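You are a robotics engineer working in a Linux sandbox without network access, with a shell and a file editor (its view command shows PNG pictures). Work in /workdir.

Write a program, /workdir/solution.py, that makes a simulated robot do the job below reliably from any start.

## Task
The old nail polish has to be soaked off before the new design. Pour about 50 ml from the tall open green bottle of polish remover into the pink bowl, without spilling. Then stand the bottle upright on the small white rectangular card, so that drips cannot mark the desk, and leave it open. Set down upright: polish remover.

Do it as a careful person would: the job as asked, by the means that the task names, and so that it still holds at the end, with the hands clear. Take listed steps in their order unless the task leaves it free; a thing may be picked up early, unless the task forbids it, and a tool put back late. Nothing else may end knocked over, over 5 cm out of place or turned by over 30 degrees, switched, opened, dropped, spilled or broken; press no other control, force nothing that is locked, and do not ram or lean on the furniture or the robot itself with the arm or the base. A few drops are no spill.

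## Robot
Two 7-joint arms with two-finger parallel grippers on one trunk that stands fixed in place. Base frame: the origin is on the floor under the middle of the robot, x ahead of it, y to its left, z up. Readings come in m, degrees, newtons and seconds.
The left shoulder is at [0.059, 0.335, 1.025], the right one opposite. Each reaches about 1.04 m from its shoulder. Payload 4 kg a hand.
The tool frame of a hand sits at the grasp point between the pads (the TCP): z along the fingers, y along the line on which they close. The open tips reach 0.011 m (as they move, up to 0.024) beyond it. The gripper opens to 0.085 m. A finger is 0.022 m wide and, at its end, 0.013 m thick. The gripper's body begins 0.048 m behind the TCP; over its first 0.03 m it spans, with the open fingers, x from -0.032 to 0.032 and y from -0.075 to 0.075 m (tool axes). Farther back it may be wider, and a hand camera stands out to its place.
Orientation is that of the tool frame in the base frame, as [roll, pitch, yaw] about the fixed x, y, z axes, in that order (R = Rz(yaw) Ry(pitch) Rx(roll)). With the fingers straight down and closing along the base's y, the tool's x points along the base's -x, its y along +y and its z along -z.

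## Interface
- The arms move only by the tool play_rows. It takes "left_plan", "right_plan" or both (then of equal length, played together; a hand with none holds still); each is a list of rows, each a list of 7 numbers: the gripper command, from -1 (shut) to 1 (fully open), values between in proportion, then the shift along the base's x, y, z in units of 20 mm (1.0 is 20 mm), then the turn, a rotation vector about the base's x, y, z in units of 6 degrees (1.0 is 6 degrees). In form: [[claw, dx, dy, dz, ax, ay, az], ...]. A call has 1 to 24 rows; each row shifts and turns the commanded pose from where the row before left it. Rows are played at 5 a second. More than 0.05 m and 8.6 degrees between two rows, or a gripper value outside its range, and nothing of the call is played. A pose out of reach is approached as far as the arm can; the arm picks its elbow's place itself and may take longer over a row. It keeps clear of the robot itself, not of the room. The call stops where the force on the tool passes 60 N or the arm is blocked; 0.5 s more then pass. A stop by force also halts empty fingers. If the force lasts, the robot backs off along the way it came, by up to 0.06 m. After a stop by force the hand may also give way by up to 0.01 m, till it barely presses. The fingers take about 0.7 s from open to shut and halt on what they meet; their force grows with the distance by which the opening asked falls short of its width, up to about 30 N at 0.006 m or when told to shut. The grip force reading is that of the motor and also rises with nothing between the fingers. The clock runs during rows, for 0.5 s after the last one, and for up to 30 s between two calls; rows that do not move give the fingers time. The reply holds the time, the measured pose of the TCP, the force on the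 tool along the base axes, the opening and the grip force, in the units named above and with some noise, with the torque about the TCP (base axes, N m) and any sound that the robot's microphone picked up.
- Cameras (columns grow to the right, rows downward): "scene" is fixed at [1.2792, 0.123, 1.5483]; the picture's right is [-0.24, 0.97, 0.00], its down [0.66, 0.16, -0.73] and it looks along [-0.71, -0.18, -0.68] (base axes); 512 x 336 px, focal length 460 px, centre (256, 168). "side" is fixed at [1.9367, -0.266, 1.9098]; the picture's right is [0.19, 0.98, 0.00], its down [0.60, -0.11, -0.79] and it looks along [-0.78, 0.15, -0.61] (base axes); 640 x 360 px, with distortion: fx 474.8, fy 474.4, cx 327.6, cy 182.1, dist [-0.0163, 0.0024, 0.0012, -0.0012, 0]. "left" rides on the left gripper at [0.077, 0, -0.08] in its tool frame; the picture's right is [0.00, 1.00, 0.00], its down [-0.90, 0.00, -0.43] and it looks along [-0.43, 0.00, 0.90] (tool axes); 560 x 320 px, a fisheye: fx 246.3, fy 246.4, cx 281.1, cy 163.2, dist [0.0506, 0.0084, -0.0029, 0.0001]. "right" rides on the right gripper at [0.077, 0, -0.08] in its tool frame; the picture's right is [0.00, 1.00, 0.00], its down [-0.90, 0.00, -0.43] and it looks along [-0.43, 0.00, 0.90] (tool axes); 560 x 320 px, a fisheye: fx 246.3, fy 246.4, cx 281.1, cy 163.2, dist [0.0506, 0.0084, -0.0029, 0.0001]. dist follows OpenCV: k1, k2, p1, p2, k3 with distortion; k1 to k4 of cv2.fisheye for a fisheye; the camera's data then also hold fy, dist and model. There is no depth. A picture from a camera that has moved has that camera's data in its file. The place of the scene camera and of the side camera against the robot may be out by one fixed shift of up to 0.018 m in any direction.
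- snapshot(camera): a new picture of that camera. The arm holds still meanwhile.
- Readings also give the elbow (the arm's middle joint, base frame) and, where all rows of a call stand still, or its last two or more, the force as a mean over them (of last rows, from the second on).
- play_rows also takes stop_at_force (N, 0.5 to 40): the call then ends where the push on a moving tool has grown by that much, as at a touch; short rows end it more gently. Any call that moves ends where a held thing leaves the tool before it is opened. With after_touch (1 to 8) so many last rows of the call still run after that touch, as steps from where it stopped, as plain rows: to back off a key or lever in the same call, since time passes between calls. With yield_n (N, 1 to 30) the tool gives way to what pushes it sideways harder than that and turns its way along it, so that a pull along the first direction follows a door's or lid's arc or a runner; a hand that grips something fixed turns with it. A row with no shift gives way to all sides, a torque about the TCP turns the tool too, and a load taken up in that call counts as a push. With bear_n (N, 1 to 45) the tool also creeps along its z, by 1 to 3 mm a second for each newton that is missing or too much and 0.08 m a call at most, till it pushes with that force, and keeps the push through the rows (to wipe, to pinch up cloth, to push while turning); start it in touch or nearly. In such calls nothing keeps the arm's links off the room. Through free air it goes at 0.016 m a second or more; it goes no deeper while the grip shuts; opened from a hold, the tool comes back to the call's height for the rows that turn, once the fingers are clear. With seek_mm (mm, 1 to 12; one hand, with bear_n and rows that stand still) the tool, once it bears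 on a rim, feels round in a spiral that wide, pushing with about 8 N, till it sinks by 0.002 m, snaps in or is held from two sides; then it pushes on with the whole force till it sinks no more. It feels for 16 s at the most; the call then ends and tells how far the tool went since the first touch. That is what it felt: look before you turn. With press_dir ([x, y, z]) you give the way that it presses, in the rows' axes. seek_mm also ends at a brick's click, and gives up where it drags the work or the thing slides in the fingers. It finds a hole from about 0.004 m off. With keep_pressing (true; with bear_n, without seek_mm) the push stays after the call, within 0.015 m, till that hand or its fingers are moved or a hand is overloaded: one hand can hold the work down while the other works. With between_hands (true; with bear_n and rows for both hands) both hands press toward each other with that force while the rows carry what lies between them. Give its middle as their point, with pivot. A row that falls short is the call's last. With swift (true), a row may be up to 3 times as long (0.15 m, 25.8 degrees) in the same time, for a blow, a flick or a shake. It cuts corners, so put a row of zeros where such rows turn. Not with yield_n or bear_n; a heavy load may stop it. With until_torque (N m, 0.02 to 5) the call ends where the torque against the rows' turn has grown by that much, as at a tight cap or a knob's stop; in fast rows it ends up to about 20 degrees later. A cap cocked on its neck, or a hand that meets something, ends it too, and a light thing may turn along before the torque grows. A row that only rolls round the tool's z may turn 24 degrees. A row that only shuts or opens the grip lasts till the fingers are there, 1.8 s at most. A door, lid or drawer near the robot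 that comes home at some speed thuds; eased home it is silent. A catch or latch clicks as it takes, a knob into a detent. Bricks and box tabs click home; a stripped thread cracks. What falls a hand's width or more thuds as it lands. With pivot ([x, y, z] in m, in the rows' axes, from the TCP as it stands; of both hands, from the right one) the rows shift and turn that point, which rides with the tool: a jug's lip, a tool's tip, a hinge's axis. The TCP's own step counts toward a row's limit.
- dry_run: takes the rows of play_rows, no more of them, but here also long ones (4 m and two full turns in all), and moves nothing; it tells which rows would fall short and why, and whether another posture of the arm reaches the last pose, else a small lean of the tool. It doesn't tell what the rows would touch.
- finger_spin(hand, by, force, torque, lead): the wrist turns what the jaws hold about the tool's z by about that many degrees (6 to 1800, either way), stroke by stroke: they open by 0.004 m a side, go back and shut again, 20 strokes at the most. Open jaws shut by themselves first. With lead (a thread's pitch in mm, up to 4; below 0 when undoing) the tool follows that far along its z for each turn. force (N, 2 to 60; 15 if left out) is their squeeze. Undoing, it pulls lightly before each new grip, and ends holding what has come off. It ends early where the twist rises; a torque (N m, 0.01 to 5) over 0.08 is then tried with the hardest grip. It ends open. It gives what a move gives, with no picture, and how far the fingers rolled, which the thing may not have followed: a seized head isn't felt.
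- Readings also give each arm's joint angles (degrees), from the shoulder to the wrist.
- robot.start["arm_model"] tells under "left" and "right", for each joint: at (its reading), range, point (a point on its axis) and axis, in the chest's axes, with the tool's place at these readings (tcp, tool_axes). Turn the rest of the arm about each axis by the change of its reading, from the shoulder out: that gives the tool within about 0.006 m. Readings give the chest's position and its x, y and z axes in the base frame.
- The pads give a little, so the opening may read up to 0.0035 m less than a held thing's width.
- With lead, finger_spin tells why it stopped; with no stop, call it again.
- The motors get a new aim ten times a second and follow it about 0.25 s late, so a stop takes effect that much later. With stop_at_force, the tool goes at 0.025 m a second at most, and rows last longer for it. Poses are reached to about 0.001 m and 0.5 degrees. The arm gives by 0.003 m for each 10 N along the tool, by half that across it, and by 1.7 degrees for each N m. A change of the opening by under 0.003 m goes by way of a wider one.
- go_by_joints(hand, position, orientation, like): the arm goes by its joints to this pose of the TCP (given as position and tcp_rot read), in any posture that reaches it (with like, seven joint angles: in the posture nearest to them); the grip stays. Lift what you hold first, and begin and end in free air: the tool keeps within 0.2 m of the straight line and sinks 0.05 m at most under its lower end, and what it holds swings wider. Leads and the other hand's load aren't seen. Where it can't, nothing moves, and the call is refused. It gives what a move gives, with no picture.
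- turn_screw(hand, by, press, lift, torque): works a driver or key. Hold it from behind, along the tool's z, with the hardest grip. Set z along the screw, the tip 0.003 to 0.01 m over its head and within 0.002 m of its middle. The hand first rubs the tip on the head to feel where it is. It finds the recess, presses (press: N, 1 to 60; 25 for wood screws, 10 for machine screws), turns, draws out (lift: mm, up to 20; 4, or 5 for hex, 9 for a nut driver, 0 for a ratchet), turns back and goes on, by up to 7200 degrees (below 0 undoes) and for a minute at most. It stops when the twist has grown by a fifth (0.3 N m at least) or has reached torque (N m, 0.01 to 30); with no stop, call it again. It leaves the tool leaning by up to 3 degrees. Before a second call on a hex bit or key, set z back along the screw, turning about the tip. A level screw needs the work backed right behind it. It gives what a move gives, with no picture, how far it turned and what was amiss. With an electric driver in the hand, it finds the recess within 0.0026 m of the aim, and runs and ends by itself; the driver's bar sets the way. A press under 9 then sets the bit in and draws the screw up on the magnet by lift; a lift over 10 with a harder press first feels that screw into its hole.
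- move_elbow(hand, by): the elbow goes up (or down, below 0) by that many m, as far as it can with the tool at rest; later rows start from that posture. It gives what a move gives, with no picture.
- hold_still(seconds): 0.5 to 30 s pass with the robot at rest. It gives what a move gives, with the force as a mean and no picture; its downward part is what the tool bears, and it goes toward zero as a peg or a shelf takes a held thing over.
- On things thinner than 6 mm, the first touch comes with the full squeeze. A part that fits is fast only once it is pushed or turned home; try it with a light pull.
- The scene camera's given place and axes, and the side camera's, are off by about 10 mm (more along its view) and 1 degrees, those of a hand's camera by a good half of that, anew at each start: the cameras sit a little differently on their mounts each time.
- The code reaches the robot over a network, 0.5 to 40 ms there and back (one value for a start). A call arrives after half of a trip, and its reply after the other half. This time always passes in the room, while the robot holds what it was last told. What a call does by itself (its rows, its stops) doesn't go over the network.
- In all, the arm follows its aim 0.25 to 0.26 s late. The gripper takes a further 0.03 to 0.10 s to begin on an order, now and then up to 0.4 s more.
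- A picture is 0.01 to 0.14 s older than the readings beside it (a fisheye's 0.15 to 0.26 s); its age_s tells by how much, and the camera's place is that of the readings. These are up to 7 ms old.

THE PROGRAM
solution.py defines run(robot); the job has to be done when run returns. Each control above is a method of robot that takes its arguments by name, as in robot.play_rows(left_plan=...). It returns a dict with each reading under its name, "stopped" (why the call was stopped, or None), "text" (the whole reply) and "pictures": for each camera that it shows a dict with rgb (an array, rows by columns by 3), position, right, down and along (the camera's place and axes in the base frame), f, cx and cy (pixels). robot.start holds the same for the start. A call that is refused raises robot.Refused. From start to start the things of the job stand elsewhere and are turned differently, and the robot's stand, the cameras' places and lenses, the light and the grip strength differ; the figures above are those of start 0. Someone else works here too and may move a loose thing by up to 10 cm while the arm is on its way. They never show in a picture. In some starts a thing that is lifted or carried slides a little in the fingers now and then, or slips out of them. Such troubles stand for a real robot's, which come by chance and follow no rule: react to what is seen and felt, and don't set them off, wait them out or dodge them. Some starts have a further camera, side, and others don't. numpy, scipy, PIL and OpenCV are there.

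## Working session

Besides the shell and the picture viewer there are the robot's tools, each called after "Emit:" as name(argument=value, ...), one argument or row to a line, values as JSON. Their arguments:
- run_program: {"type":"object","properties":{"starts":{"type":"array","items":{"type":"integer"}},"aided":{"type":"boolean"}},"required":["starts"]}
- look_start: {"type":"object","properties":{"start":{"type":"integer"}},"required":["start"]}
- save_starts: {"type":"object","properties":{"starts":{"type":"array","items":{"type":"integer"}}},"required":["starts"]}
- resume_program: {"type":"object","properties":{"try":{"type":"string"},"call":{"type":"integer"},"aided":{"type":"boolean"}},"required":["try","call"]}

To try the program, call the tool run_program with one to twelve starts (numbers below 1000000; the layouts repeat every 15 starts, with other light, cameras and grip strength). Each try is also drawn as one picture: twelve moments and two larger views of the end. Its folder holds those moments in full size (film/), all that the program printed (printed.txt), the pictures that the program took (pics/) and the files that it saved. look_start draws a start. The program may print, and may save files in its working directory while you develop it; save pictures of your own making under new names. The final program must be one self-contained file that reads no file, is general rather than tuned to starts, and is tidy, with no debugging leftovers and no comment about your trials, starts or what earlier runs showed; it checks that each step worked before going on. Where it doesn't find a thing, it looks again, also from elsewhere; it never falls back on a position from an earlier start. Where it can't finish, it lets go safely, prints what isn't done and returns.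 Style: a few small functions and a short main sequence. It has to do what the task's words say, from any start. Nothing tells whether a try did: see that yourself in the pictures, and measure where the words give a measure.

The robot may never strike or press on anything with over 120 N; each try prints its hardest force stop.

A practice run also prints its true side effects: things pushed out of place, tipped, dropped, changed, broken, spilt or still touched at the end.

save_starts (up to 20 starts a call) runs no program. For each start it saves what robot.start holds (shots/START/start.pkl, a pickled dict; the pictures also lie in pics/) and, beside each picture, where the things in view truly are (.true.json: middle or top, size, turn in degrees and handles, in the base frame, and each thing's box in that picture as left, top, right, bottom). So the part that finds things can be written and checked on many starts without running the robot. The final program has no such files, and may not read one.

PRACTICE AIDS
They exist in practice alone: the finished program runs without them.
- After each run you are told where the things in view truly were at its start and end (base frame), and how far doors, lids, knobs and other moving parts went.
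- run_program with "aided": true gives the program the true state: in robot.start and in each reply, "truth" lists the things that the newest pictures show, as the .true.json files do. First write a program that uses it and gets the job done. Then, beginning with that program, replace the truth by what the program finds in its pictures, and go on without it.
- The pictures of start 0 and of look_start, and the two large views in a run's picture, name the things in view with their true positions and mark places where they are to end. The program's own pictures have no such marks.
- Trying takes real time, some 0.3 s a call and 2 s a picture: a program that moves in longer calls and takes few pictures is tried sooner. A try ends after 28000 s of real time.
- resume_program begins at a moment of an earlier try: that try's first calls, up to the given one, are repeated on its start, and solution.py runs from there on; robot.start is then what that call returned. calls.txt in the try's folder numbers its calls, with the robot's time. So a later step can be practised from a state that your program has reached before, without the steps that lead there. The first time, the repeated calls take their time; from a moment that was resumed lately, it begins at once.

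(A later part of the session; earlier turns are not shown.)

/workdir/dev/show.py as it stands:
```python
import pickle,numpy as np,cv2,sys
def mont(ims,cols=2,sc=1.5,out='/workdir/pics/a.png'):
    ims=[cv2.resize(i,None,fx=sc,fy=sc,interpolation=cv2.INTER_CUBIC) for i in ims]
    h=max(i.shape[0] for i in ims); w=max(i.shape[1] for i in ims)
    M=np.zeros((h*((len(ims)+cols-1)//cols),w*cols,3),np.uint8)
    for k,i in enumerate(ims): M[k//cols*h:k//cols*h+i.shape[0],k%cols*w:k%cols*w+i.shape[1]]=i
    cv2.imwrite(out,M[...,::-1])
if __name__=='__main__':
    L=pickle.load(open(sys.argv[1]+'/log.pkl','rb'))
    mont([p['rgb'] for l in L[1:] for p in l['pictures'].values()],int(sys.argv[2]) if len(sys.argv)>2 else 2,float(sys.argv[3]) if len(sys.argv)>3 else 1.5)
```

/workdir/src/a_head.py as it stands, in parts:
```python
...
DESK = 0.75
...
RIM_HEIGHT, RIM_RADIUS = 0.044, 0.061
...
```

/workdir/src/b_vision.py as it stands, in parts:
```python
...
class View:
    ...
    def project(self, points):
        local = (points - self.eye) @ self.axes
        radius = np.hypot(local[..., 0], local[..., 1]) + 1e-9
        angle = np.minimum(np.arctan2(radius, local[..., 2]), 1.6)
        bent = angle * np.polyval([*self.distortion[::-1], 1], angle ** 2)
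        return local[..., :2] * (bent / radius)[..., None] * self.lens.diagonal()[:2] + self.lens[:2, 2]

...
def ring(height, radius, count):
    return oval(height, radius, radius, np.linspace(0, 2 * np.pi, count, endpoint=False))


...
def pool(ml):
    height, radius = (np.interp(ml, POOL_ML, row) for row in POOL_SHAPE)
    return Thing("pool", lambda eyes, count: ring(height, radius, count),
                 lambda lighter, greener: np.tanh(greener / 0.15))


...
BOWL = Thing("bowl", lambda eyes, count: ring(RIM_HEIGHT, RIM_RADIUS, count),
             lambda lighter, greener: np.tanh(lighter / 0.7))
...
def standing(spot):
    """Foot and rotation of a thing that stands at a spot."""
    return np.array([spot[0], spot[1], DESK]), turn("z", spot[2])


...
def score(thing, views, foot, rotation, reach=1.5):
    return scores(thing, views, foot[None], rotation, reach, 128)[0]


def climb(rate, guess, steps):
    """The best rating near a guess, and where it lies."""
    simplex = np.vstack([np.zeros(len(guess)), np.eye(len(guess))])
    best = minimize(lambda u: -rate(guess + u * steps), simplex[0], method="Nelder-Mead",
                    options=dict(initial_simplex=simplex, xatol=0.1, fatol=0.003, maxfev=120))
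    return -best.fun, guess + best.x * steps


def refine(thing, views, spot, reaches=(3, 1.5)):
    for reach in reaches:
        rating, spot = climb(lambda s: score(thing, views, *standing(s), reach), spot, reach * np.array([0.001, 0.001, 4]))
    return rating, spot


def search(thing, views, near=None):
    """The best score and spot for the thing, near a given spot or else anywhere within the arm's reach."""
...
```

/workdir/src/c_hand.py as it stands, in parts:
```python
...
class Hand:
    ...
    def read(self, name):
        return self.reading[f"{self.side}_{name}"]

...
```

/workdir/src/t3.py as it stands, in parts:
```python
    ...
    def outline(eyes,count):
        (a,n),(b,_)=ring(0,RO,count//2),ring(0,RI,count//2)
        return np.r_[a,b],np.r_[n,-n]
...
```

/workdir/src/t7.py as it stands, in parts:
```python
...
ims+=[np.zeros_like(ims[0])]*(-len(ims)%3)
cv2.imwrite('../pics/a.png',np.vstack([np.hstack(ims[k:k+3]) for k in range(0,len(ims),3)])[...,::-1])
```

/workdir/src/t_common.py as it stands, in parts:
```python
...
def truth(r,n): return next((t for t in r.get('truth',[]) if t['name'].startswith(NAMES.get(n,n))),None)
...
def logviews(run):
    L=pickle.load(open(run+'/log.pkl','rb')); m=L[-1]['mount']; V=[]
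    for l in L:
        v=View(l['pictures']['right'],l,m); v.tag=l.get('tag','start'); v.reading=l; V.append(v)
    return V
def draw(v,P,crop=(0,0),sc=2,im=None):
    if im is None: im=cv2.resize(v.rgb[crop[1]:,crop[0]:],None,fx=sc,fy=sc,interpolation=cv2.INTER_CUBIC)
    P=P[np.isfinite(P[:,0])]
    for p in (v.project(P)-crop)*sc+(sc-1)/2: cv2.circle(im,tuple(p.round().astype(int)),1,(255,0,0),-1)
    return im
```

Emit:
run_program(
  starts=[29,42,31,41,32,36,30,35,38,33],
  aided=true,
)

```text
start 29: the program ran to its end; ended at 361 s after 106 calls; force stops 0; side effects: none; picture: runs/016_start29/film.png
truly, at the start (base frame, m): polish remover bottle middle [0.714, -0.136, 0.832], turned -94.0 degrees; soaking bowl middle [0.635, 0.327, 0.773], turned 175.0 degrees; colour test card middle [0.862, -0.316, 0.75], turned -46.0 degrees; top coat brush cap middle [0.678, -0.207, 0.79], turned 170.0 degrees; top coat bottle middle [0.678, -0.207, 0.78], turned 170.0 degrees; mobile phone middle [0.645, -0.225, 0.756], turned -172.0 degrees; remover cap middle [0.61, -0.06, 0.759], turned -90.0 degrees; dotting tool middle [0.652, -0.092, 0.753], turned 65.0 degrees; used cotton swab middle [0.674, -0.104, 0.753], turned 75.0 degrees; red glitter pot lid middle [0.729, -0.188, 0.763], turned -90.0 degrees; white polish brush cap middle [0.738, -0.06, 0.792], turned 180.0 degrees; cotton wad middle [0.618, 0.0, 0.757]; cotton ball middle [0.754, -0.18, 0.764]; coral polish brush cap middle [0.735, -0.002, 0.791], turned 180.0 degrees; white polish bottle middle [0.738, -0.06, 0.775], turned 180.0 degrees; liner brush middle [0.696, -0.017, 0.753], turned 120.0 degrees
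truly, at the end (base frame, m): polish remover bottle middle [0.861, -0.314, 0.833], turned 140.0 degrees; soaking bowl middle [0.635, 0.327, 0.773], turned 175.0 degrees; colour test card middle [0.862, -0.316, 0.75], turned -46.0 degrees; cotton ball bag middle [0.86, -0.223, 0.778]; top coat brush cap middle [0.678, -0.207, 0.79], turned 170.0 degrees; red rhinestone lid middle [0.971, -0.263, 0.765], turned to -0.0 degrees (shut 0.0, open 110.0); top coat bottle middle [0.678, -0.207, 0.78], turned 170.0 degrees; red glitter pot lid middle [0.729, -0.188, 0.763], turned -90.0 degrees; cotton ball middle [0.754, -0.18, 0.764]; silver rhinestone lid middle [1.005, -0.263, 0.765], turned to -0.0 degrees (shut 0.0, open 110.0); mobile phone middle [0.645, -0.225, 0.756], turned -172.0 degrees; rhinestone case middle [1.005, -0.26, 0.757], turned -90.0 degrees; blue rhinestone lid middle [1.039, -0.263, 0.765], turned to -0.0 degrees (shut 0.0, open 110.0); electric nail file middle [0.605, 0.471, 0.76], turned -90.0 degrees; computer mouse middle [0.848, -0.082, 0.8], turned -106.0 degrees; white polish brush cap middle [0.738, -0.06, 0.792], turned 180.0 degrees
truly, parts that move: fan rotor turns from 0 (shut) to 360 (open) degrees: -0 at the start, -0 to -0 on the way, -0 at the end; fan switch slides from 0 (shut) to 14 (open) mm: 0 at the start, 0 to 0 on the way, 0 at the end; mouse wheel turns from 0 (shut) to 360 (open) degrees: 0 at the start, 0 to 0 on the way, 0 at the end; electric file switch slides from 0 (shut) to 9 (open) mm: 0 at the start, 0 to 0 on the way, 0 at the end; laptop lid turns from 0 (shut) to 125 (open) degrees: -0 at the start, -0 to -0 on the way, -0 at the end; red rhinestone lid turns from 0 (shut) to 110 (open) degrees: -0 at the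 start, -0 to -0 on the way, -0 at the end; silver rhinestone lid turns from 0 (shut) to 110 (open) degrees: -0 at the start, -0 to -0 on the way, -0 at the end; blue rhinestone lid turns from 0 (shut) to 110 (open) degrees: -0 at the start, -0 to -0 on the way, -0 at the end
Poured 50 ml; the open bottle stands on the card.

start 42: the program ran to its end; ended at 546 s after 177 calls; force stops 0; side effects: none; picture: runs/016_start42/film.png
truly, at the start (base frame, m): polish remover bottle middle [0.827, -0.325, 0.832], turned 135.0 degrees; soaking bowl middle [0.69, 0.3, 0.773], turned -90.0 degrees; colour test card middle [0.682, -0.328, 0.75], turned -169.0 degrees
truly, at the end (base frame, m): polish remover bottle middle [0.686, -0.328, 0.833], turned -175.0 degrees; soaking bowl middle [0.69, 0.3, 0.773], turned -90.0 degrees; colour test card middle [0.682, -0.328, 0.75], turned -169.0 degrees; top coat brush cap middle [0.728, -0.207, 0.79], turned 170.0 degrees; mobile phone middle [0.695, -0.225, 0.756], turned -172.0 degrees; top coat bottle middle [0.728, -0.207, 0.78], turned 170.0 degrees; red glitter pot lid middle [0.779, -0.188, 0.763], turned -90.0 degrees; cotton ball middle [0.804, -0.18, 0.764]; electric nail file middle [0.655, 0.471, 0.76], turned -90.0 degrees; dotting tool middle [0.702, -0.092, 0.753], turned 65.0 degrees; cotton ball bag middle [0.91, -0.223, 0.778]; dial middle [0.04, 0.63, 0.908], turned to 0.0 degrees (shut 0.0, open 355.0); used cotton swab middle [0.724, -0.104, 0.753], turned 75.0 degrees; kitchen timer middle [0.04, 0.63, 0.877], turned -10.0 degrees; remover cap middle [0.66, -0.06, 0.759], turned -90.0 degrees
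truly, parts that move: dial turns from 0 (shut) to 355 (open) degrees: 0 at the start, 0 to 0 on the way, 0 at the end; electric file switch slides from 0 (shut) to 9 (open) mm: 0 at the start, 0 to 0 on the way, 0 at the end; mouse wheel turns from 0 (shut) to 360 (open) degrees: 0 at the start, 0 to 0 on the way, 0 at the end; red rhinestone lid turns from 0 (shut) to 110 (open) degrees: -0 at the start, -0 to -0 on the way, -0 at the end; silver rhinestone lid turns from 0 (shut) to 110 (open) degrees: -0 at the start, -0 to -0 on the way, -0 at the end; sanding bit turns from 0 (shut) to 360 (open) degrees: 0 at the start, 0 to 0 on the way, 0 at the end; phone wake button slides from 0 (shut) to 1 (open) mm: -0 at the start, -0 to -0 on the way, -0 at the end
Poured 48 ml; the open bottle stands on the card.

start 31: the program ran to its end; ended at 395 s after 107 calls; force stops 0; side effects: none; picture: runs/016_start31/film.png
truly, at the start (base frame, m): polish remover bottle middle [0.714, -0.086, 0.832], turned -94.0 degrees; soaking bowl middle [0.64, 0.35, 0.773], turned -90.0 degrees; colour test card middle [0.784, -0.278, 0.75], turned -10.0 degrees; cotton wad middle [0.618, 0.05, 0.757]; remover cap middle [0.61, -0.01, 0.759], turned -90.0 degrees; clear palette dish middle [0.682, 0.139, 0.756], turned 161.0 degrees; top coat brush cap middle [0.678, -0.157, 0.79], turned 170.0 degrees; base coat brush cap middle [0.745, 0.183, 0.794], turned -174.0 degrees; red polish brush cap middle [0.737, 0.107, 0.796], turned -165.0 degrees; mobile phone middle [0.645, -0.175, 0.756], turned -172.0 degrees; coral polish brush cap middle [0.735, 0.048, 0.791], turned 180.0 degrees; top coat bottle middle [0.678, -0.157, 0.78], turned 170.0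 degrees; base coat bottle middle [0.745, 0.183, 0.778], turned -174.0 degrees; red polish bottle middle [0.737, 0.107, 0.775], turned -165.0 degrees; dotting tool middle [0.652, -0.042, 0.753], turned 65.0 degrees; silver glitter pot lid middle [0.75, 0.141, 0.764], turned -90.0 degrees
truly, at the end (base frame, m): polish remover bottle middle [0.789, -0.275, 0.833], turned 171.0 degrees; soaking bowl middle [0.64, 0.35, 0.773], turned -90.0 degrees; colour test card middle [0.784, -0.278, 0.75], turned -10.0 degrees; top coat brush cap middle [0.678, -0.157, 0.79], turned 170.0 degrees; top coat bottle middle [0.678, -0.157, 0.78], turned 170.0 degrees; cotton ball bag middle [0.86, -0.173, 0.778]; mobile phone middle [0.645, -0.175, 0.756], turned -172.0 degrees; red glitter pot lid middle [0.729, -0.138, 0.763], turned -90.0 degrees; cotton ball middle [0.754, -0.13, 0.764]; electric nail file middle [0.605, 0.521, 0.76], turned -90.0 degrees; red rhinestone lid middle [0.971, -0.213, 0.765], turned to -0.0 degrees (shut 0.0, open 110.0); sanding bit middle [0.605, 0.444, 0.76], turned to 0.0 degrees (shut 0.0, open 360.0); silver rhinestone lid middle [1.005, -0.213, 0.765], turned to -0.0 degrees (shut 0.0, open 110.0); rhinestone case middle [1.005, -0.21, 0.757], turned -90.0 degrees; clean cotton swab middle [0.66, 0.488, 0.753], turned -98.0 degrees; used cotton swab middle [0.674, -0.054, 0.753], turned 75.0 degrees
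truly, parts that move: sanding bit turns from 0 (shut) to 360 (open) degrees: 0 at the start, 0 to 0 on the way, 0 at the end; fan rotor turns from 0 (shut) to 360 (open) degrees: -0 at the start, -0 to -0 on the way, -0 at the end; mouse wheel turns from 0 (shut) to 360 (open) degrees: 0 at the start, 0 to 0 on the way, 0 at the end; red rhinestone lid turns from 0 (shut) to 110 (open) degrees: -0 at the start, -0 to -0 on the way, -0 at the end; silver rhinestone lid turns from 0 (shut) to 110 (open) degrees: -0 at the start, -0 to -0 on the way, -0 at the end; blue rhinestone lid turns from 0 (shut) to 110 (open) degrees: -0 at the start, -0 to -0 on the way, -0 at the end
Poured 50 ml; the open bottle stands on the card.

start 41: the program ran to its end; ended at 419 s after 125 calls; force stops 0; side effects: none; picture: runs/016_start41/film.png
truly, at the start (base frame, m): polish remover bottle middle [0.782, -0.348, 0.832], turned 9.0 degrees; soaking bowl middle [0.656, 0.188, 0.773], turned -92.0 degrees; colour test card middle [0.617, -0.362, 0.75], turned -18.0 degrees; top coat brush cap middle [0.678, -0.257, 0.79], turned 170.0 degrees; mobile phone middle [0.645, -0.275, 0.756], turned -172.0 degrees; top coat bottle middle [0.678, -0.257, 0.78], turned 170.0 degrees; cotton wad middle [0.618, -0.05, 0.757]; base coat brush cap middle [0.745, 0.083, 0.794], turned -174.0 degrees; red polish brush cap middle [0.737, 0.007, 0.796], turned -165.0 degrees; dotting tool middle [0.652, -0.142, 0.753], turned 65.0 degrees; remover cap middle [0.61, -0.11, 0.759], turned -90.0 degrees; red glitter pot lid middle [0.729, -0.238, 0.763], turned -90.0 degrees; clear palette dish middle [0.682, 0.039, 0.756], turned 161.0 degrees; coral polish brush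 cap middle [0.735, -0.052, 0.791], turned 180.0 degrees; used cotton swab middle [0.674, -0.154, 0.753], turned 75.0 degrees
truly, at the end (base frame, m): polish remover bottle middle [0.618, -0.361, 0.833], turned -32.0 degrees; soaking bowl middle [0.656, 0.188, 0.773], turned -92.0 degrees; colour test card middle [0.617, -0.362, 0.75], turned -18.0 degrees; top coat brush cap middle [0.678, -0.257, 0.79], turned 170.0 degrees; mobile phone middle [0.645, -0.275, 0.756], turned -172.0 degrees; top coat bottle middle [0.678, -0.257, 0.78], turned 170.0 degrees; red glitter pot lid middle [0.729, -0.238, 0.763], turned -90.0 degrees; dotting tool middle [0.652, -0.142, 0.753], turned 65.0 degrees; used cotton swab middle [0.674, -0.154, 0.753], turned 75.0 degrees; remover cap middle [0.61, -0.11, 0.759], turned -90.0 degrees; cotton ball middle [0.754, -0.23, 0.764]; white polish brush cap middle [0.738, -0.11, 0.792], turned 180.0 degrees; white polish bottle middle [0.738, -0.11, 0.775], turned 180.0 degrees; cotton wad middle [0.618, -0.05, 0.757]; liner brush middle [0.696, -0.067, 0.753], turned 120.0 degrees; coral polish brush cap middle [0.735, -0.052, 0.791], turned 180.0 degrees
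truly, parts that move: fan rotor turns from 0 (shut) to 360 (open) degrees: -0 at the start, -0 to -0 on the way, -0 at the end; sanding bit turns from 0 (shut) to 360 (open) degrees: 0 at the start, 0 to 0 on the way, 0 at the end; electric file switch slides from 0 (shut) to 9 (open) mm: 0 at the start, 0 to 0 on the way, 0 at the end; mouse wheel turns from 0 (shut) to 360 (open) degrees: 0 at the start, 0 to 0 on the way, 0 at the end; red rhinestone lid turns from 0 (shut) to 110 (open) degrees: -0 at the start, -0 to -0 on the way, -0 at the end; silver rhinestone lid turns from 0 (shut) to 110 (open) degrees: -0 at the start, -0 to -0 on the way, -0 at the end
Poured 48 ml; the open bottle stands on the card.

start 32: the program ran to its end; ended at 439 s after 137 calls; force stops 0; side effects: none; picture: runs/016_start32/film.png
truly, at the start (base frame, m): polish remover bottle middle [0.681, -0.326, 0.832], turned 102.0 degrees; soaking bowl middle [0.68, 0.28, 0.773], turned 163.0 degrees; colour test card middle [0.929, -0.301, 0.75], turned -91.0 degrees; cotton wad middle [0.668, 0.0, 0.757]; remover cap middle [0.66, -0.06, 0.759], turned -90.0 degrees
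truly, at the end (base frame, m): polish remover bottle middle [0.929, -0.303, 0.833], turned 43.0 degrees; soaking bowl middle [0.68, 0.28, 0.773], turned 163.0 degrees; colour test card middle [0.929, -0.301, 0.75], turned -91.0 degrees; cotton ball bag middle [0.91, -0.223, 0.778]; top coat brush cap middle [0.728, -0.207, 0.79], turned 170.0 degrees; red rhinestone lid middle [1.021, -0.263, 0.765], turned to -0.0 degrees (shut 0.0, open 110.0); top coat bottle middle [0.728, -0.207, 0.78], turned 170.0 degrees; red glitter pot lid middle [0.779, -0.188, 0.763], turned -90.0 degrees; cotton ball middle [0.804, -0.18, 0.764]; silver rhinestone lid middle [1.055, -0.263, 0.765], turned to -0.0 degrees (shut 0.0, open 110.0); mobile phone middle [0.695, -0.225, 0.756], turned -172.0 degrees; rhinestone case middle [1.055, -0.26, 0.757], turned -90.0 degrees; blue rhinestone lid middle [1.089, -0.263, 0.765], turned to -0.0 degrees (shut 0.0, open 110.0); computer mouse middle [0.898, -0.082, 0.8], turned -106.0 degrees; white polish brush cap middle [0.788, -0.06, 0.792], turned 180.0 degrees; used cotton swab middle [0.724, -0.104, 0.753], turned 75.0 degrees
truly, parts that move: dial turns from 0 (shut) to 355 (open) degrees: 0 at the start, 0 to 0 on the way, 0 at the end; electric file switch slides from 0 (shut) to 9 (open) mm: 0 at the start, 0 to 0 on the way, 0 at the end; sanding bit turns from 0 (shut) to 360 (open) degrees: 0 at the start, 0 to 0 on the way, 0 at the end; red rhinestone lid turns from 0 (shut) to 110 (open) degrees: -0 at the start, -0 to -0 on the way, -0 at the end; laptop lid turns from 0 (shut) to 125 (open) degrees: -0 at the start, -0 to -0 on the way, -0 at the end; silver rhinestone lid turns from 0 (shut) to 110 (open) degrees: -0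 at the start, -0 to -0 on the way, -0 at the end; blue rhinestone lid turns from 0 (shut) to 110 (open) degrees: -0 at the start, -0 to -0 on the way, -0 at the end; mouse wheel turns from 0 (shut) to 360 (open) degrees: 0 at the start, 0 to 0 on the way, 0 at the end
Poured 52 ml; the open bottle stands on the card.

start 36: the program ran to its end; ended at 384 s after 115 calls; force stops 0; side effects: none; picture: runs/016_start36/film.png
truly, at the start (base frame, m): polish remover bottle middle [0.869, -0.262, 0.832], turned 94.0 degrees; soaking bowl middle [0.629, 0.322, 0.773], turned 109.0 degrees; colour test card middle [0.766, -0.274, 0.75], turned -38.0 degrees; base coat brush cap middle [0.745, 0.183, 0.794], turned -174.0 degrees; cotton wad middle [0.618, 0.05, 0.757]; red polish brush cap middle [0.737, 0.107, 0.796], turned -165.0 degrees; clear palette dish middle [0.682, 0.139, 0.756], turned 161.0 degrees; top coat brush cap middle [0.678, -0.157, 0.79], turned 170.0 degrees; coral polish brush cap middle [0.735, 0.048, 0.791], turned 180.0 degrees; base coat bottle middle [0.745, 0.183, 0.778], turned -174.0 degrees; remover cap middle [0.61, -0.01, 0.759], turned -90.0 degrees; mobile phone middle [0.645, -0.175, 0.756], turned -172.0 degrees; red polish bottle middle [0.737, 0.107, 0.775], turned -165.0 degrees; top coat bottle middle [0.678, -0.157, 0.78], turned 170.0 degrees; silver glitter pot lid middle [0.75, 0.141, 0.764], turned -90.0 degrees; coral polish bottle middle [0.735, 0.048, 0.776], turned 180.0 degrees
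truly, at the end (base frame, m): polish remover bottle middle [0.765, -0.274, 0.833], turned -32.0 degrees; soaking bowl middle [0.629, 0.322, 0.773], turned 109.0 degrees; colour test card middle [0.766, -0.274, 0.75], turned -38.0 degrees; top coat brush cap middle [0.678, -0.157, 0.79], turned 170.0 degrees; top coat bottle middle [0.678, -0.157, 0.78], turned 170.0 degrees; mobile phone middle [0.645, -0.175, 0.756], turned -172.0 degrees; cotton ball bag middle [0.86, -0.173, 0.778]; red glitter pot lid middle [0.729, -0.138, 0.763], turned -90.0 degrees; cotton ball middle [0.754, -0.13, 0.764]; electric nail file middle [0.605, 0.521, 0.76], turned -90.0 degrees; red rhinestone lid middle [0.971, -0.213, 0.765], turned to -0.0 degrees (shut 0.0, open 110.0); silver rhinestone lid middle [1.005, -0.213, 0.765], turned to -0.0 degrees (shut 0.0, open 110.0); used cotton swab middle [0.674, -0.054, 0.753], turned 75.0 degrees; clean cotton swab middle [0.66, 0.488, 0.753], turned -98.0 degrees; rhinestone case middle [1.005, -0.21, 0.757], turned -90.0 degrees; dotting tool middle [0.652, -0.042, 0.753], turned 65.0 degrees
truly, parts that move: sanding bit turns from 0 (shut) to 360 (open) degrees: 0 at the start, 0 to 0 on the way, 0 at the end; fan rotor turns from 0 (shut) to 360 (open) degrees: -0 at the start, -0 to -0 on the way, -0 at the end; mouse wheel turns from 0 (shut) to 360 (open) degrees: 0 at the start, 0 to 0 on the way, 0 at the end; red rhinestone lid turns from 0 (shut) to 110 (open) degrees: -0 at the start, -0 to -0 on the way, -0 at the end; silver rhinestone lid turns from 0 (shut) to 110 (open) degrees: -0 at the start, -0 to -0 on the way, -0 at the end; blue rhinestone lid turns from 0 (shut) to 110 (open) degrees: -0 at the start, -0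 to -0 on the way, -0 at the end
Poured 50 ml; the open bottle stands on the card.

start 30: the program ran to its end; ended at 350 s after 99 calls; force stops 0; side effects: none; picture: runs/016_start30/film.png
truly, at the start (base frame, m): polish remover bottle middle [0.714, -0.136, 0.832], turned -94.0 degrees; soaking bowl middle [0.64, 0.3, 0.773], turned -90.0 degrees; colour test card middle [0.832, -0.325, 0.75], turned -83.0 degrees; top coat brush cap middle [0.678, -0.207, 0.79], turned 170.0 degrees; top coat bottle middle [0.678, -0.207, 0.78], turned 170.0 degrees; mobile phone middle [0.645, -0.225, 0.756], turned -172.0 degrees; remover cap middle [0.61, -0.06, 0.759], turned -90.0 degrees; dotting tool middle [0.652, -0.092, 0.753], turned 65.0 degrees; used cotton swab middle [0.674, -0.104, 0.753], turned 75.0 degrees; red glitter pot lid middle [0.729, -0.188, 0.763], turned -90.0 degrees; white polish brush cap middle [0.738, -0.06, 0.792], turned 180.0 degrees; cotton ball middle [0.754, -0.18, 0.764]; cotton wad middle [0.618, 0.0, 0.757]; white polish bottle middle [0.738, -0.06, 0.775], turned 180.0 degrees; base coat brush cap middle [0.745, 0.133, 0.794], turned -174.0 degrees; coral polish brush cap middle [0.735, -0.002, 0.791], turned 180.0 degrees
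truly, at the end (base frame, m): polish remover bottle middle [0.831, -0.328, 0.833], turned 119.0 degrees; soaking bowl middle [0.64, 0.3, 0.773], turned -90.0 degrees; colour test card middle [0.832, -0.325, 0.75], turned -83.0 degrees; cotton ball bag middle [0.86, -0.223, 0.778]; top coat brush cap middle [0.678, -0.207, 0.79], turned 170.0 degrees; top coat bottle middle [0.678, -0.207, 0.78], turned 170.0 degrees; red glitter pot lid middle [0.729, -0.188, 0.763], turned -90.0 degrees; mobile phone middle [0.645, -0.225, 0.756], turned -172.0 degrees; cotton ball middle [0.754, -0.18, 0.764]; red rhinestone lid middle [0.971, -0.263, 0.765], turned to -0.0 degrees (shut 0.0, open 110.0); silver rhinestone lid middle [1.005, -0.263, 0.765], turned to -0.0 degrees (shut 0.0, open 110.0); rhinestone case middle [1.005, -0.26, 0.757], turned -90.0 degrees; electric nail file middle [0.605, 0.471, 0.76], turned -90.0 degrees; blue rhinestone lid middle [1.039, -0.263, 0.765], turned to -0.0 degrees (shut 0.0, open 110.0); computer mouse middle [0.848, -0.082, 0.8], turned -106.0 degrees; white polish brush cap middle [0.738, -0.06, 0.792], turned 180.0 degrees
truly, parts that move: fan rotor turns from 0 (shut) to 360 (open) degrees: -0 at the start, -0 to -0 on the way, -0 at the end; fan switch slides from 0 (shut) to 14 (open) mm: 0 at the start, 0 to 0 on the way, 0 at the end; mouse wheel turns from 0 (shut) to 360 (open) degrees: 0 at the start, 0 to 0 on the way, 0 at the end; sanding bit turns from 0 (shut) to 360 (open) degrees: 0 at the start, 0 to 0 on the way, 0 at the end; red rhinestone lid turns from 0 (shut) to 110 (open) degrees: -0 at the start, -0 to -0 on the way, -0 at the end; silver rhinestone lid turns from 0 (shut) to 110 (open) degrees: -0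 at the start, -0 to -0 on the way, -0 at the end; blue rhinestone lid turns from 0 (shut) to 110 (open) degrees: -0 at the start, -0 to -0 on the way, -0 at the end
Poured 48 ml; the open bottle stands on the card.

start 35: the program ran to its end; ended at 393 s after 116 calls; force stops 0; side effects: none; picture: runs/016_start35/film.png
truly, at the start (base frame, m): polish remover bottle middle [0.814, -0.136, 0.832], turned -94.0 degrees; soaking bowl middle [0.74, 0.3, 0.773], turned -90.0 degrees; colour test card middle [0.854, -0.316, 0.75], turned -90.0 degrees; top coat brush cap middle [0.778, -0.207, 0.79], turned 170.0 degrees; mobile phone middle [0.745, -0.225, 0.756], turned -172.0 degrees; remover cap middle [0.71, -0.06, 0.759], turned -90.0 degrees; top coat bottle middle [0.778, -0.207, 0.78], turned 170.0 degrees; dotting tool middle [0.752, -0.092, 0.753], turned 65.0 degrees; used cotton swab middle [0.774, -0.104, 0.753], turned 75.0 degrees; cotton wad middle [0.718, 0.0, 0.757]; red glitter pot lid middle [0.829, -0.188, 0.763], turned -90.0 degrees; white polish brush cap middle [0.838, -0.06, 0.792], turned 180.0 degrees
truly, at the end (base frame, m): polish remover bottle middle [0.856, -0.314, 0.833], turned -111.0 degrees; soaking bowl middle [0.74, 0.3, 0.773], turned -90.0 degrees; colour test card middle [0.854, -0.316, 0.75], turned -90.0 degrees; top coat brush cap middle [0.778, -0.207, 0.79], turned 170.0 degrees; top coat bottle middle [0.778, -0.207, 0.78], turned 170.0 degrees; mobile phone middle [0.745, -0.225, 0.756], turned -172.0 degrees; red glitter pot lid middle [0.829, -0.188, 0.763], turned -90.0 degrees; cotton ball bag middle [0.96, -0.223, 0.778]; cotton ball middle [0.854, -0.18, 0.764]; dial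 middle [0.09, 0.63, 0.908], turned to 0.0 degrees (shut 0.0, open 355.0); kitchen timer middle [0.09, 0.63, 0.877], turned -10.0 degrees; red rhinestone lid middle [1.071, -0.263, 0.765], turned to -0.0 degrees (shut 0.0, open 110.0); used cotton swab middle [0.774, -0.104, 0.753], turned 75.0 degrees; dotting tool middle [0.752, -0.092, 0.753], turned 65.0 degrees; white polish brush cap middle [0.838, -0.06, 0.792], turned 180.0 degrees; silver rhinestone lid middle [1.105, -0.263, 0.765], turned to -0.0 degrees (shut 0.0, open 110.0)
truly, parts that move: dial turns from 0 (shut) to 355 (open) degrees: 0 at the start, 0 to 0 on the way, 0 at the end; electric file switch slides from 0 (shut) to 9 (open) mm: 0 at the start, 0 to 0 on the way, 0 at the end; mouse wheel turns from 0 (shut) to 360 (open) degrees: 0 at the start, 0 to 0 on the way, 0 at the end; sanding bit turns from 0 (shut) to 360 (open) degrees: 0 at the start, 0 to 0 on the way, 0 at the end; red rhinestone lid turns from 0 (shut) to 110 (open) degrees: -0 at the start, -0 to -0 on the way, -0 at the end; silver rhinestone lid turns from 0 (shut) to 110 (open) degrees: -0 at the start, -0 to -0 on the way, -0 at the end
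Poured 54 ml; the open bottle stands on the card.

start 38: the program ran to its end; ended at 380 s after 109 calls; force stops 0; side effects: none; picture: runs/016_start38/film.png
truly, at the start (base frame, m): polish remover bottle middle [0.895, -0.328, 0.832], turned -147.0 degrees; soaking bowl middle [0.682, 0.284, 0.773], turned 91.0 degrees; colour test card middle [0.707, -0.329, 0.75], turned 94.0 degrees; cotton wad middle [0.668, 0.0, 0.757]; remover cap middle [0.66, -0.06, 0.759], turned -90.0 degrees; clear palette dish middle [0.732, 0.089, 0.756], turned 161.0 degrees; base coat brush cap middle [0.795, 0.133, 0.794], turned -174.0 degrees; red polish brush cap middle [0.787, 0.057, 0.796], turned -165.0 degrees; coral polish brush cap middle [0.785, -0.002, 0.791], turned 180.0 degrees; sanding bit middle [0.655, 0.394, 0.76], turned to 0.0 degrees (shut 0.0, open 360.0); base coat bottle middle [0.795, 0.133, 0.778], turned -174.0 degrees; red polish bottle middle [0.787, 0.057, 0.775], turned -165.0 degrees
truly, at the end (base frame, m): polish remover bottle middle [0.706, -0.326, 0.833], turned 111.0 degrees; soaking bowl middle [0.682, 0.284, 0.773], turned 91.0 degrees; colour test card middle [0.707, -0.329, 0.75], turned 94.0 degrees; top coat brush cap middle [0.728, -0.206, 0.79], turned 170.0 degrees; mobile phone middle [0.695, -0.225, 0.756], turned -172.0 degrees; top coat bottle middle [0.728, -0.206, 0.78], turned 170.0 degrees; red glitter pot lid middle [0.779, -0.188, 0.763], turned -90.0 degrees; cotton ball middle [0.804, -0.18, 0.764]; cotton ball bag middle [0.91, -0.223, 0.778]; electric nail file middle [0.655, 0.471, 0.76], turned -90.0 degrees; dotting tool middle [0.702, -0.092, 0.753], turned 65.0 degrees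; dial middle [0.04, 0.63, 0.908], turned to 0.0 degrees (shut 0.0, open 355.0); kitchen timer middle [0.04, 0.63, 0.877], turned -10.0 degrees; sanding bit middle [0.655, 0.394, 0.76], turned to 0.0 degrees (shut 0.0, open 360.0); white polish brush cap middle [0.789, -0.06, 0.792], turned 180.0 degrees; remover cap middle [0.66, -0.06, 0.759], turned -90.0 degrees
truly, parts that move: sanding bit turns from 0 (shut) to 360 (open) degrees: 0 at the start, 0 to 0 on the way, 0 at the end; electric file switch slides from 0 (shut) to 9 (open) mm: 0 at the start, 0 to 0 on the way, 0 at the end; red rhinestone lid turns from 0 (shut) to 110 (open) degrees: -0 at the start, -0 to -0 on the way, -0 at the end; mouse wheel turns from 0 (shut) to 360 (open) degrees: 0 at the start, 0 to 0 on the way, 0 at the end; silver rhinestone lid turns from 0 (shut) to 110 (open) degrees: -0 at the start, -0 to -0 on the way, -0 at the end; blue rhinestone lid turns from 0 (shut) to 110 (open) degrees: -0 at the start, -0 to -0 on the way, -0 at the end; dial turns from 0 (shut) to 355 (open) degrees: 0 at the start, 0 to 0 on the way, 0 at the end
Poured 48 ml; the open bottle stands on the card.

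start 33: the program ran to its end; ended at 433 s after 134 calls; force stops 0; side effects: none; picture: runs/016_start33/film.png
truly, at the start (base frame, m): polish remover bottle middle [0.764, -0.186, 0.832], turned -94.0 degrees; soaking bowl middle [0.69, 0.25, 0.773], turned -90.0 degrees; colour test card middle [0.826, -0.351, 0.75], turned 98.0 degrees; cotton wad middle [0.668, -0.05, 0.757]; remover cap middle [0.66, -0.11, 0.759], turned -90.0 degrees; clear palette dish middle [0.732, 0.039, 0.756], turned 161.0 degrees; base coat brush cap middle [0.795, 0.083, 0.794], turned -174.0 degrees; top coat brush cap middle [0.728, -0.257, 0.79], turned 170.0 degrees
truly, at the end (base frame, m): polish remover bottle middle [0.827, -0.354, 0.833], turned 118.0 degrees; soaking bowl middle [0.69, 0.25, 0.773], turned -90.0 degrees; colour test card middle [0.826, -0.351, 0.75], turned 98.0 degrees; top coat brush cap middle [0.728, -0.257, 0.79], turned 170.0 degrees; top coat bottle middle [0.728, -0.257, 0.78], turned 170.0 degrees; mobile phone middle [0.695, -0.275, 0.756], turned -172.0 degrees; red glitter pot lid middle [0.779, -0.238, 0.763], turned -90.0 degrees; cotton ball bag middle [0.91, -0.273, 0.778]; cotton ball middle [0.804, -0.23, 0.764]; red rhinestone lid middle [1.021, -0.313, 0.765], turned to -0.0 degrees (shut 0.0, open 110.0); used cotton swab middle [0.724, -0.154, 0.753], turned 75.0 degrees; dotting tool middle [0.702, -0.142, 0.753], turned 65.0 degrees; white polish brush cap middle [0.788, -0.11, 0.792], turned 180.0 degrees; silver rhinestone lid middle [1.055, -0.313, 0.765], turned to -0.0 degrees (shut 0.0, open 110.0); computer mouse middle [0.898, -0.132, 0.8], turned -106.0 degrees; rhinestone case middle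 [1.055, -0.31, 0.757], turned -90.0 degrees
truly, parts that move: dial turns from 0 (shut) to 355 (open) degrees: 0 at the start, 0 to 0 on the way, 0 at the end; fan rotor turns from 0 (shut) to 360 (open) degrees: -0 at the start, -0 to -0 on the way, -0 at the end; electric file switch slides from 0 (shut) to 9 (open) mm: 0 at the start, 0 to 0 on the way, 0 at the end; sanding bit turns from 0 (shut) to 360 (open) degrees: 0 at the start, 0 to 0 on the way, 0 at the end; mouse wheel turns from 0 (shut) to 360 (open) degrees: 0 at the start, 0 to 0 on the way, 0 at the end; red rhinestone lid turns from 0 (shut) to 110 (open) degrees: -0 at the start, -0 to -0 on the way, -0 at the end; silver rhinestone lid turns from 0 (shut) to 110 (open) degrees: -0 at the start, -0 to -0 on the way, -0 at the end
Poured 50 ml; the open bottle stands on the card.
```

```bash
cd /workdir; cat > src/sum.py <<'E'
import sys,re
for d in sys.argv[1:]:
    L=open(d+'/trace.txt').read().split('\n'); pools=[]; ev=[]; lips=[]; el=[]; S=[]; inp=[]; tag=''
    for l in L:
        w=l.split()
        if not w: continue
        if w[0]=='look': tag=w[2]; el.append(float(w[-3])); n=w[1]
        elif w[0]=='pool': pools.append(w[1].replace('.0',''))
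        elif w[0]=='weight': pools.append('W'+w[1])
        elif w[0]=='lip': z=round(float(re.search(r'(\S+)\s*\] true|(\S+)\s*\]',l.replace('[','[ ')).group(0).split(']')[0].split()[-1])); lips.append((z,float(w[1])))
        elif w[0]=='search': S.append(f'{n}:{w[1][:2]}{w[2]}'+(re.sub(r'\s','',l.split('err')[1]) if 'None' not in l else ''))
        elif w[0]=='refine': inp.append((w[1],float(w[2]),float(w[4])))
        elif w[0] in('!!','LOW','FINAL') or (w[0]=='DISPLACED' and w[1]!='[]') or (w[0]=='STOP' and 'as much as was asked' not in l): ev.append(l.strip())
    zs=[z for k,(z,r) in enumerate(lips) if k==0 or abs(z-lips[k-1][0])>2]
    print('==',d.split('/')[-1],'| pools',' '.join(pools),'| lipz',zs,'min',min(r for _,r in lips) if lips else None,'| elbow',min(el))
    print('  ',' '.join(S))
    print('  ',{k:(min(r for n,r,s in inp if n==k),max(s for n,r,s in inp if n==k)) for k in set(n for n,_,_ in inp)},*ev)
E
python src/sum.py runs/016_start*
```

```text
== 016_start29 | pools 0 W1.39 0 0 0 0 20 27 27.5 34.5 42 44 49.5 W1.04 49.5 | lipz [66, 63, 59, 54] min 0.69 | elbow 0.97
   4:bo0.7[-0.0,0.1,0.9] 4:ca0.76[-0.1,1.5,0.5] 4:bo0.67[0.8,2.8,9.1] 30:bo0.69[-0.8,1.7,1.7] 30:ca0.79[-0.9,1.6,0.5]
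   {'bottle': (0.61, 3.6), 'bowl': (0.73, 2.2), 'card': (0.56, 1.0)} FINAL [-1.0, 2.0, 6.0] 0 real 1694
== 016_start30 | pools 0 W1.36 0 0 0 0 21.5 23.5 31.5 39 42 49 W0.96 48.5 | lipz [68] min 0.52 | elbow 0.94
   4:bo0.76[-0.3,-1.6,-3.6] 4:ca0.77[-0.2,-0.1,0.7] 4:bo0.71[1.2,1.8,59.9] 29:bo0.71[0.3,-0.6,3.0] 29:ca0.77[-1.1,-0.2,0.5]
   {'bottle': (0.68, 2.7), 'bowl': (0.73, 3.3), 'card': (0.67, 1.6)} FINAL [-1.0, -3.0, 22.0] 0 real 1571
== 016_start31 | pools 0 W1.39 0 0 0 10.5 15 25 27.5 0 W1.08 0 46 47 50.5 W0.88 50 | lipz [69] min 0.6 | elbow 1.04
   4:bo0.77[1.1,-0.9,-1.2] 4:ca0.84[2.1,0.7,-0.1] 4:bo0.72[3.1,4.0,85.8] 31:bo0.73[1.8,-0.0,-1.5] 31:ca0.82[0.9,0.6,1.1]
   {'bottle': (0.65, 2.9), 'bowl': (0.7, 5.3), 'card': (0.88, 1.7)} FINAL [5.0, 3.0, 1.0] 0 real 1736
== 016_start32 | pools 0 W1.37 0 0 0 0 0 20.5 25 25.5 31.5 36 40.5 44.5 47.5 51.5 W0.92 52 | lipz [68, 63, 58, 46, 40] min 0.47 | elbow 0.91
   4:bo0.7[0.8,-1.0,-2.1] 4:ca0.67[0.9,-0.7,-0.1] 4:bo0.67[1.3,1.6,66.8] 9:bo0.68[1.3,-0.6,2.7] 38:bo0.69[1.6,-1.0,-3.5] 38:ca0.72[-0.6,-0.7,0.7]
   {'bottle': (0.63, 1.5), 'bowl': (0.69, 2.3), 'card': (0.42, 4.3)} FINAL [0.0, -2.0, -46.0] 0 real 1886
== 016_start33 | pools 0 W1.36 0 0 0 0 0 12.5 14 25 29 29.5 43 47.5 50 W0.95 50 | lipz [67, 38, 67, 62, 55, 45, 38] min 0.4 | elbow 0.99
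   4:bo0.71[-0.8,-0.5,-0.0] 4:ca0.84[0.2,0.3,0.0] 4:bo0.77[0.6,1.9,-69.7] 11:bo0.66[-0.5,-0.6,0.2] 39:bo0.73[0.3,-1.0,1.5] 39:ca0.83[-1.0,-0.0,0.1]
   {'bottle': (0.57, 4.2), 'bowl': (0.68, 3.4), 'card': (0.9, 1.1)} FINAL [1.0, -3.0, 20.0] 0 real 1848
== 016_start35 | pools 0 W1.4 0 0 0 0 14 23.5 26 31.5 36.5 45 45.5 47.5 54.5 W0.91 54 | lipz [67] min 0.48 | elbow 1.06
   4:bo0.72[-0.5,-0.4,-1.1] 4:ca0.82[0.3,-0.4,-0.2] 4:bo0.74[1.7,0.9,-76.5] 32:bo0.71[0.8,-0.8,0.7] 32:ca0.81[-0.7,0.0,0.7]
   {'bottle': (0.56, 3.0), 'bowl': (0.69, 2.9), 'card': (0.86, 0.1)} FINAL [2.0, 2.0, -21.0] 0 real 1822
== 016_start36 | pools 0 W1.37 0 0 0 0 24 28 28.5 38.5 47.5 49 W1.01 49.5 | lipz [67, 59] min 0.5 | elbow 0.99
   4:bo0.7[-0.3,-0.7,-0.6] 4:ca0.82[0.6,0.4,-0.1] 4:bo0.72[2.0,1.7,-63.1] 9:bo0.66[1.3,-0.5,-0.6] 34:bo0.67[1.8,-0.6,-5.7] 34:ca0.8[-0.3,-0.1,-0.5]
   {'bottle': (0.61, 4.4), 'bowl': (0.72, 2.3), 'card': (0.86, 0.4)} FINAL [-1.0, 0.0, 6.0] 0 real 1676
== 016_start38 | pools 0 W1.41 0 0 0 0 16 26.5 26.5 27 27.5 29.5 42.5 48 W0.97 48 | lipz [67, 56, 51, 39, 30] min 0.64 | elbow 0.98
   4:bo0.67[2.1,1.2,0.8] 4:ca0.83[1.1,0.5,0.4] 4:bo0.75[2.6,2.7,-82.1] 31:bo0.69[2.2,0.6,4.9] 31:ca0.79[0.7,0.2,0.4]
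   {'bottle': (0.51, 3.2), 'bowl': (0.75, 2.9), 'card': (0.85, 0.5)} FINAL [-1.0, 3.0, 17.0] 0 real 1696
== 016_start41 | pools 0 W1.39 0 0 0 0 8 16 20 25 25 26 31 37 40.5 47 48.5 W0.98 48.5 | lipz [67, 55, 46] min 0.57 | elbow 1.19
   4:bo0.65[0.9,0.9,5.4] 4:ca0.79[-0.2,-0.1,-0.1] 4:bo0.73[0.7,0.8,-68.2] 34:bo0.65[1.6,-1.2,4.5] 34:ca0.78[-0.7,0.1,0.3]
   {'bottle': (0.5, 5.3), 'bowl': (0.72, 1.3), 'card': (0.85, 0.6)} FINAL [1.0, 1.0, -14.0] 0 real 1957
== 016_start42 | pools 0 W1.35 0 0 0 0 0 22.5 31.5 31.5 32 36 W1.09 36.5 41 46 48 W0.97 48 | lipz [67, 37, 67, 42, 67, 35, 67, 64, 61, 53, 57, 52] min 0.38 | elbow 0.95
   4:bo0.72[0.7,0.6,0.9] 4:ca0.81[-0.0,0.1,-0.0] 4:bo0.7[1.4,1.3,-84.2] 11:bo0.71[-0.6,-0.4,0.5] 18:bo0.7[0.2,0.2,1.7] 25:bo0.71[0.1,0.3,0.3] 54:bo0.69[0.5,0.6,-1.2] 54:ca0.8[-0.6,-0.3,-0.9]
   {'bottle': (0.67, 2.0), 'bowl': (0.71, 1.8), 'card': (0.85, 0.9)} FINAL [4.0, 0.0, -6.0] 0 real 2027
```

```bash
cd /workdir/src; grep -n -E 'look|pool' ../runs/016_start31/trace.txt | awk '/look/{n=$2} /pool/{print n,$3}' | tr '\n' ';'; cat > t5.py <<'E'
from t_common import *
ims=[]; V=logviews(sys.argv[1])
for i in map(int,sys.argv[2:]):
    v=V[i]; t=truth(v.reading,'bowl'); bowl=np.array([*t['centre'][:2],0])
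    c=v.project(np.array([*bowl[:2],DESK+.03])).round().astype(int)
    foot,rot=standing(refine(BOWL,[v],bowl)[1]); rr,foot=climb(lambda p:score(BOWL,[v],p,rot,2),foot,.002)
    r,ml=max((score(pool(ml),[v],foot,rot,2),ml) for ml in np.arange(3,114,.5))
    im=draw(v,np.r_[foot+ring(RIM_HEIGHT,RIM_RADIUS,30)[0],foot+pool(ml).outline(0,30)[0]],sc=1)
    x0,y0=np.clip(c[0]-130,0,300),np.clip(c[1]-110,0,100)
    im=cv2.resize(im[y0:y0+220,x0:x0+260],(390,330),interpolation=cv2.INTER_CUBIC).copy()
    cv2.putText(im,f'{i} {ml} s{r:.2f} rim{rr:.2f} z{(foot[2]-DESK)*1000:.1f}',(5,20),0,.6,(255,255,0),2); ims.append(im)
cv2.imwrite('../pics/a.png',np.hstack(ims)[...,::-1])
E
python t5.py ../runs/016_start31 17 18 19 20
```

```text
10 0;11 0;12 0;13 0;14 10.5;15 15.0;16 25.0;17 27.5;18 0;19 0;20 46.0;21 47.0;22 50.5;23 50.0;
```

View /workdir/pics/a.png

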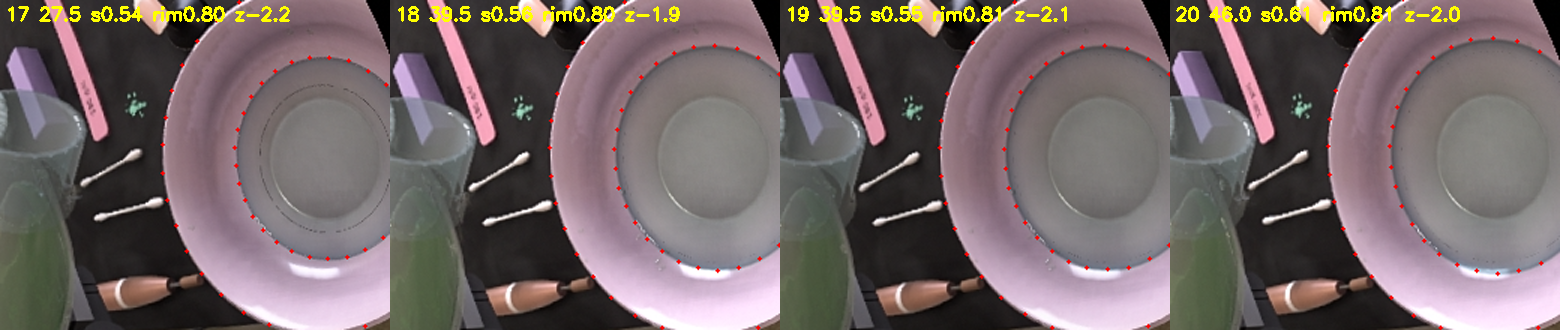

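```bash
cd /workdir/src; cat > t10.py <<'E'
from t_common import *
import re
def rp(view,bowl,pre):
    foot, rotation = standing(refine(BOWL,[view],bowl)[1] if pre else bowl)
    rr, foot = climb(lambda p: score(BOWL, [view], p, rotation, 2), foot, 0.002)
    rating, ml = max((score(pool(ml), [view], foot, rotation, 2), ml) for ml in np.arange(3, 114, 0.5))
    return f'{ml}/{rating:.2f}/{rr:.2f}'
V=logviews('../runs/016_start31'); _,b=search(BOWL,V[1:5]); print(b)
for i in (17,18,19,20): print(i,rp(V[i],b,0),rp(V[i],b,1),[rp(V[i],b+[dx,dy,0],1) for dx,dy in((.004,0),(0,.004),(-.008,-.008),(.003,-.009))])
E
python t10.py
```

```text
[  0.6433   0.3538 -20.7133]
17 27.5/0.54/0.80 27.5/0.54/0.80 ['27.5/0.54/0.80', '27.5/0.54/0.80', '27.5/0.55/0.80', '27.5/0.55/0.80']
18 28.5/0.24/0.17 40.0/0.55/0.80 ['40.0/0.55/0.81', '39.5/0.55/0.81', '39.5/0.54/0.80', '39.5/0.54/0.80']
19 39.5/0.55/0.81 40.0/0.56/0.81 ['40.0/0.56/0.81', '40.0/0.56/0.81', '40.0/0.55/0.81', '40.0/0.55/0.81']
20 46.0/0.61/0.80 46.0/0.60/0.80 ['46.0/0.61/0.80', '46.0/0.60/0.80', '46.0/0.61/0.81', '46.0/0.60/0.80']
```

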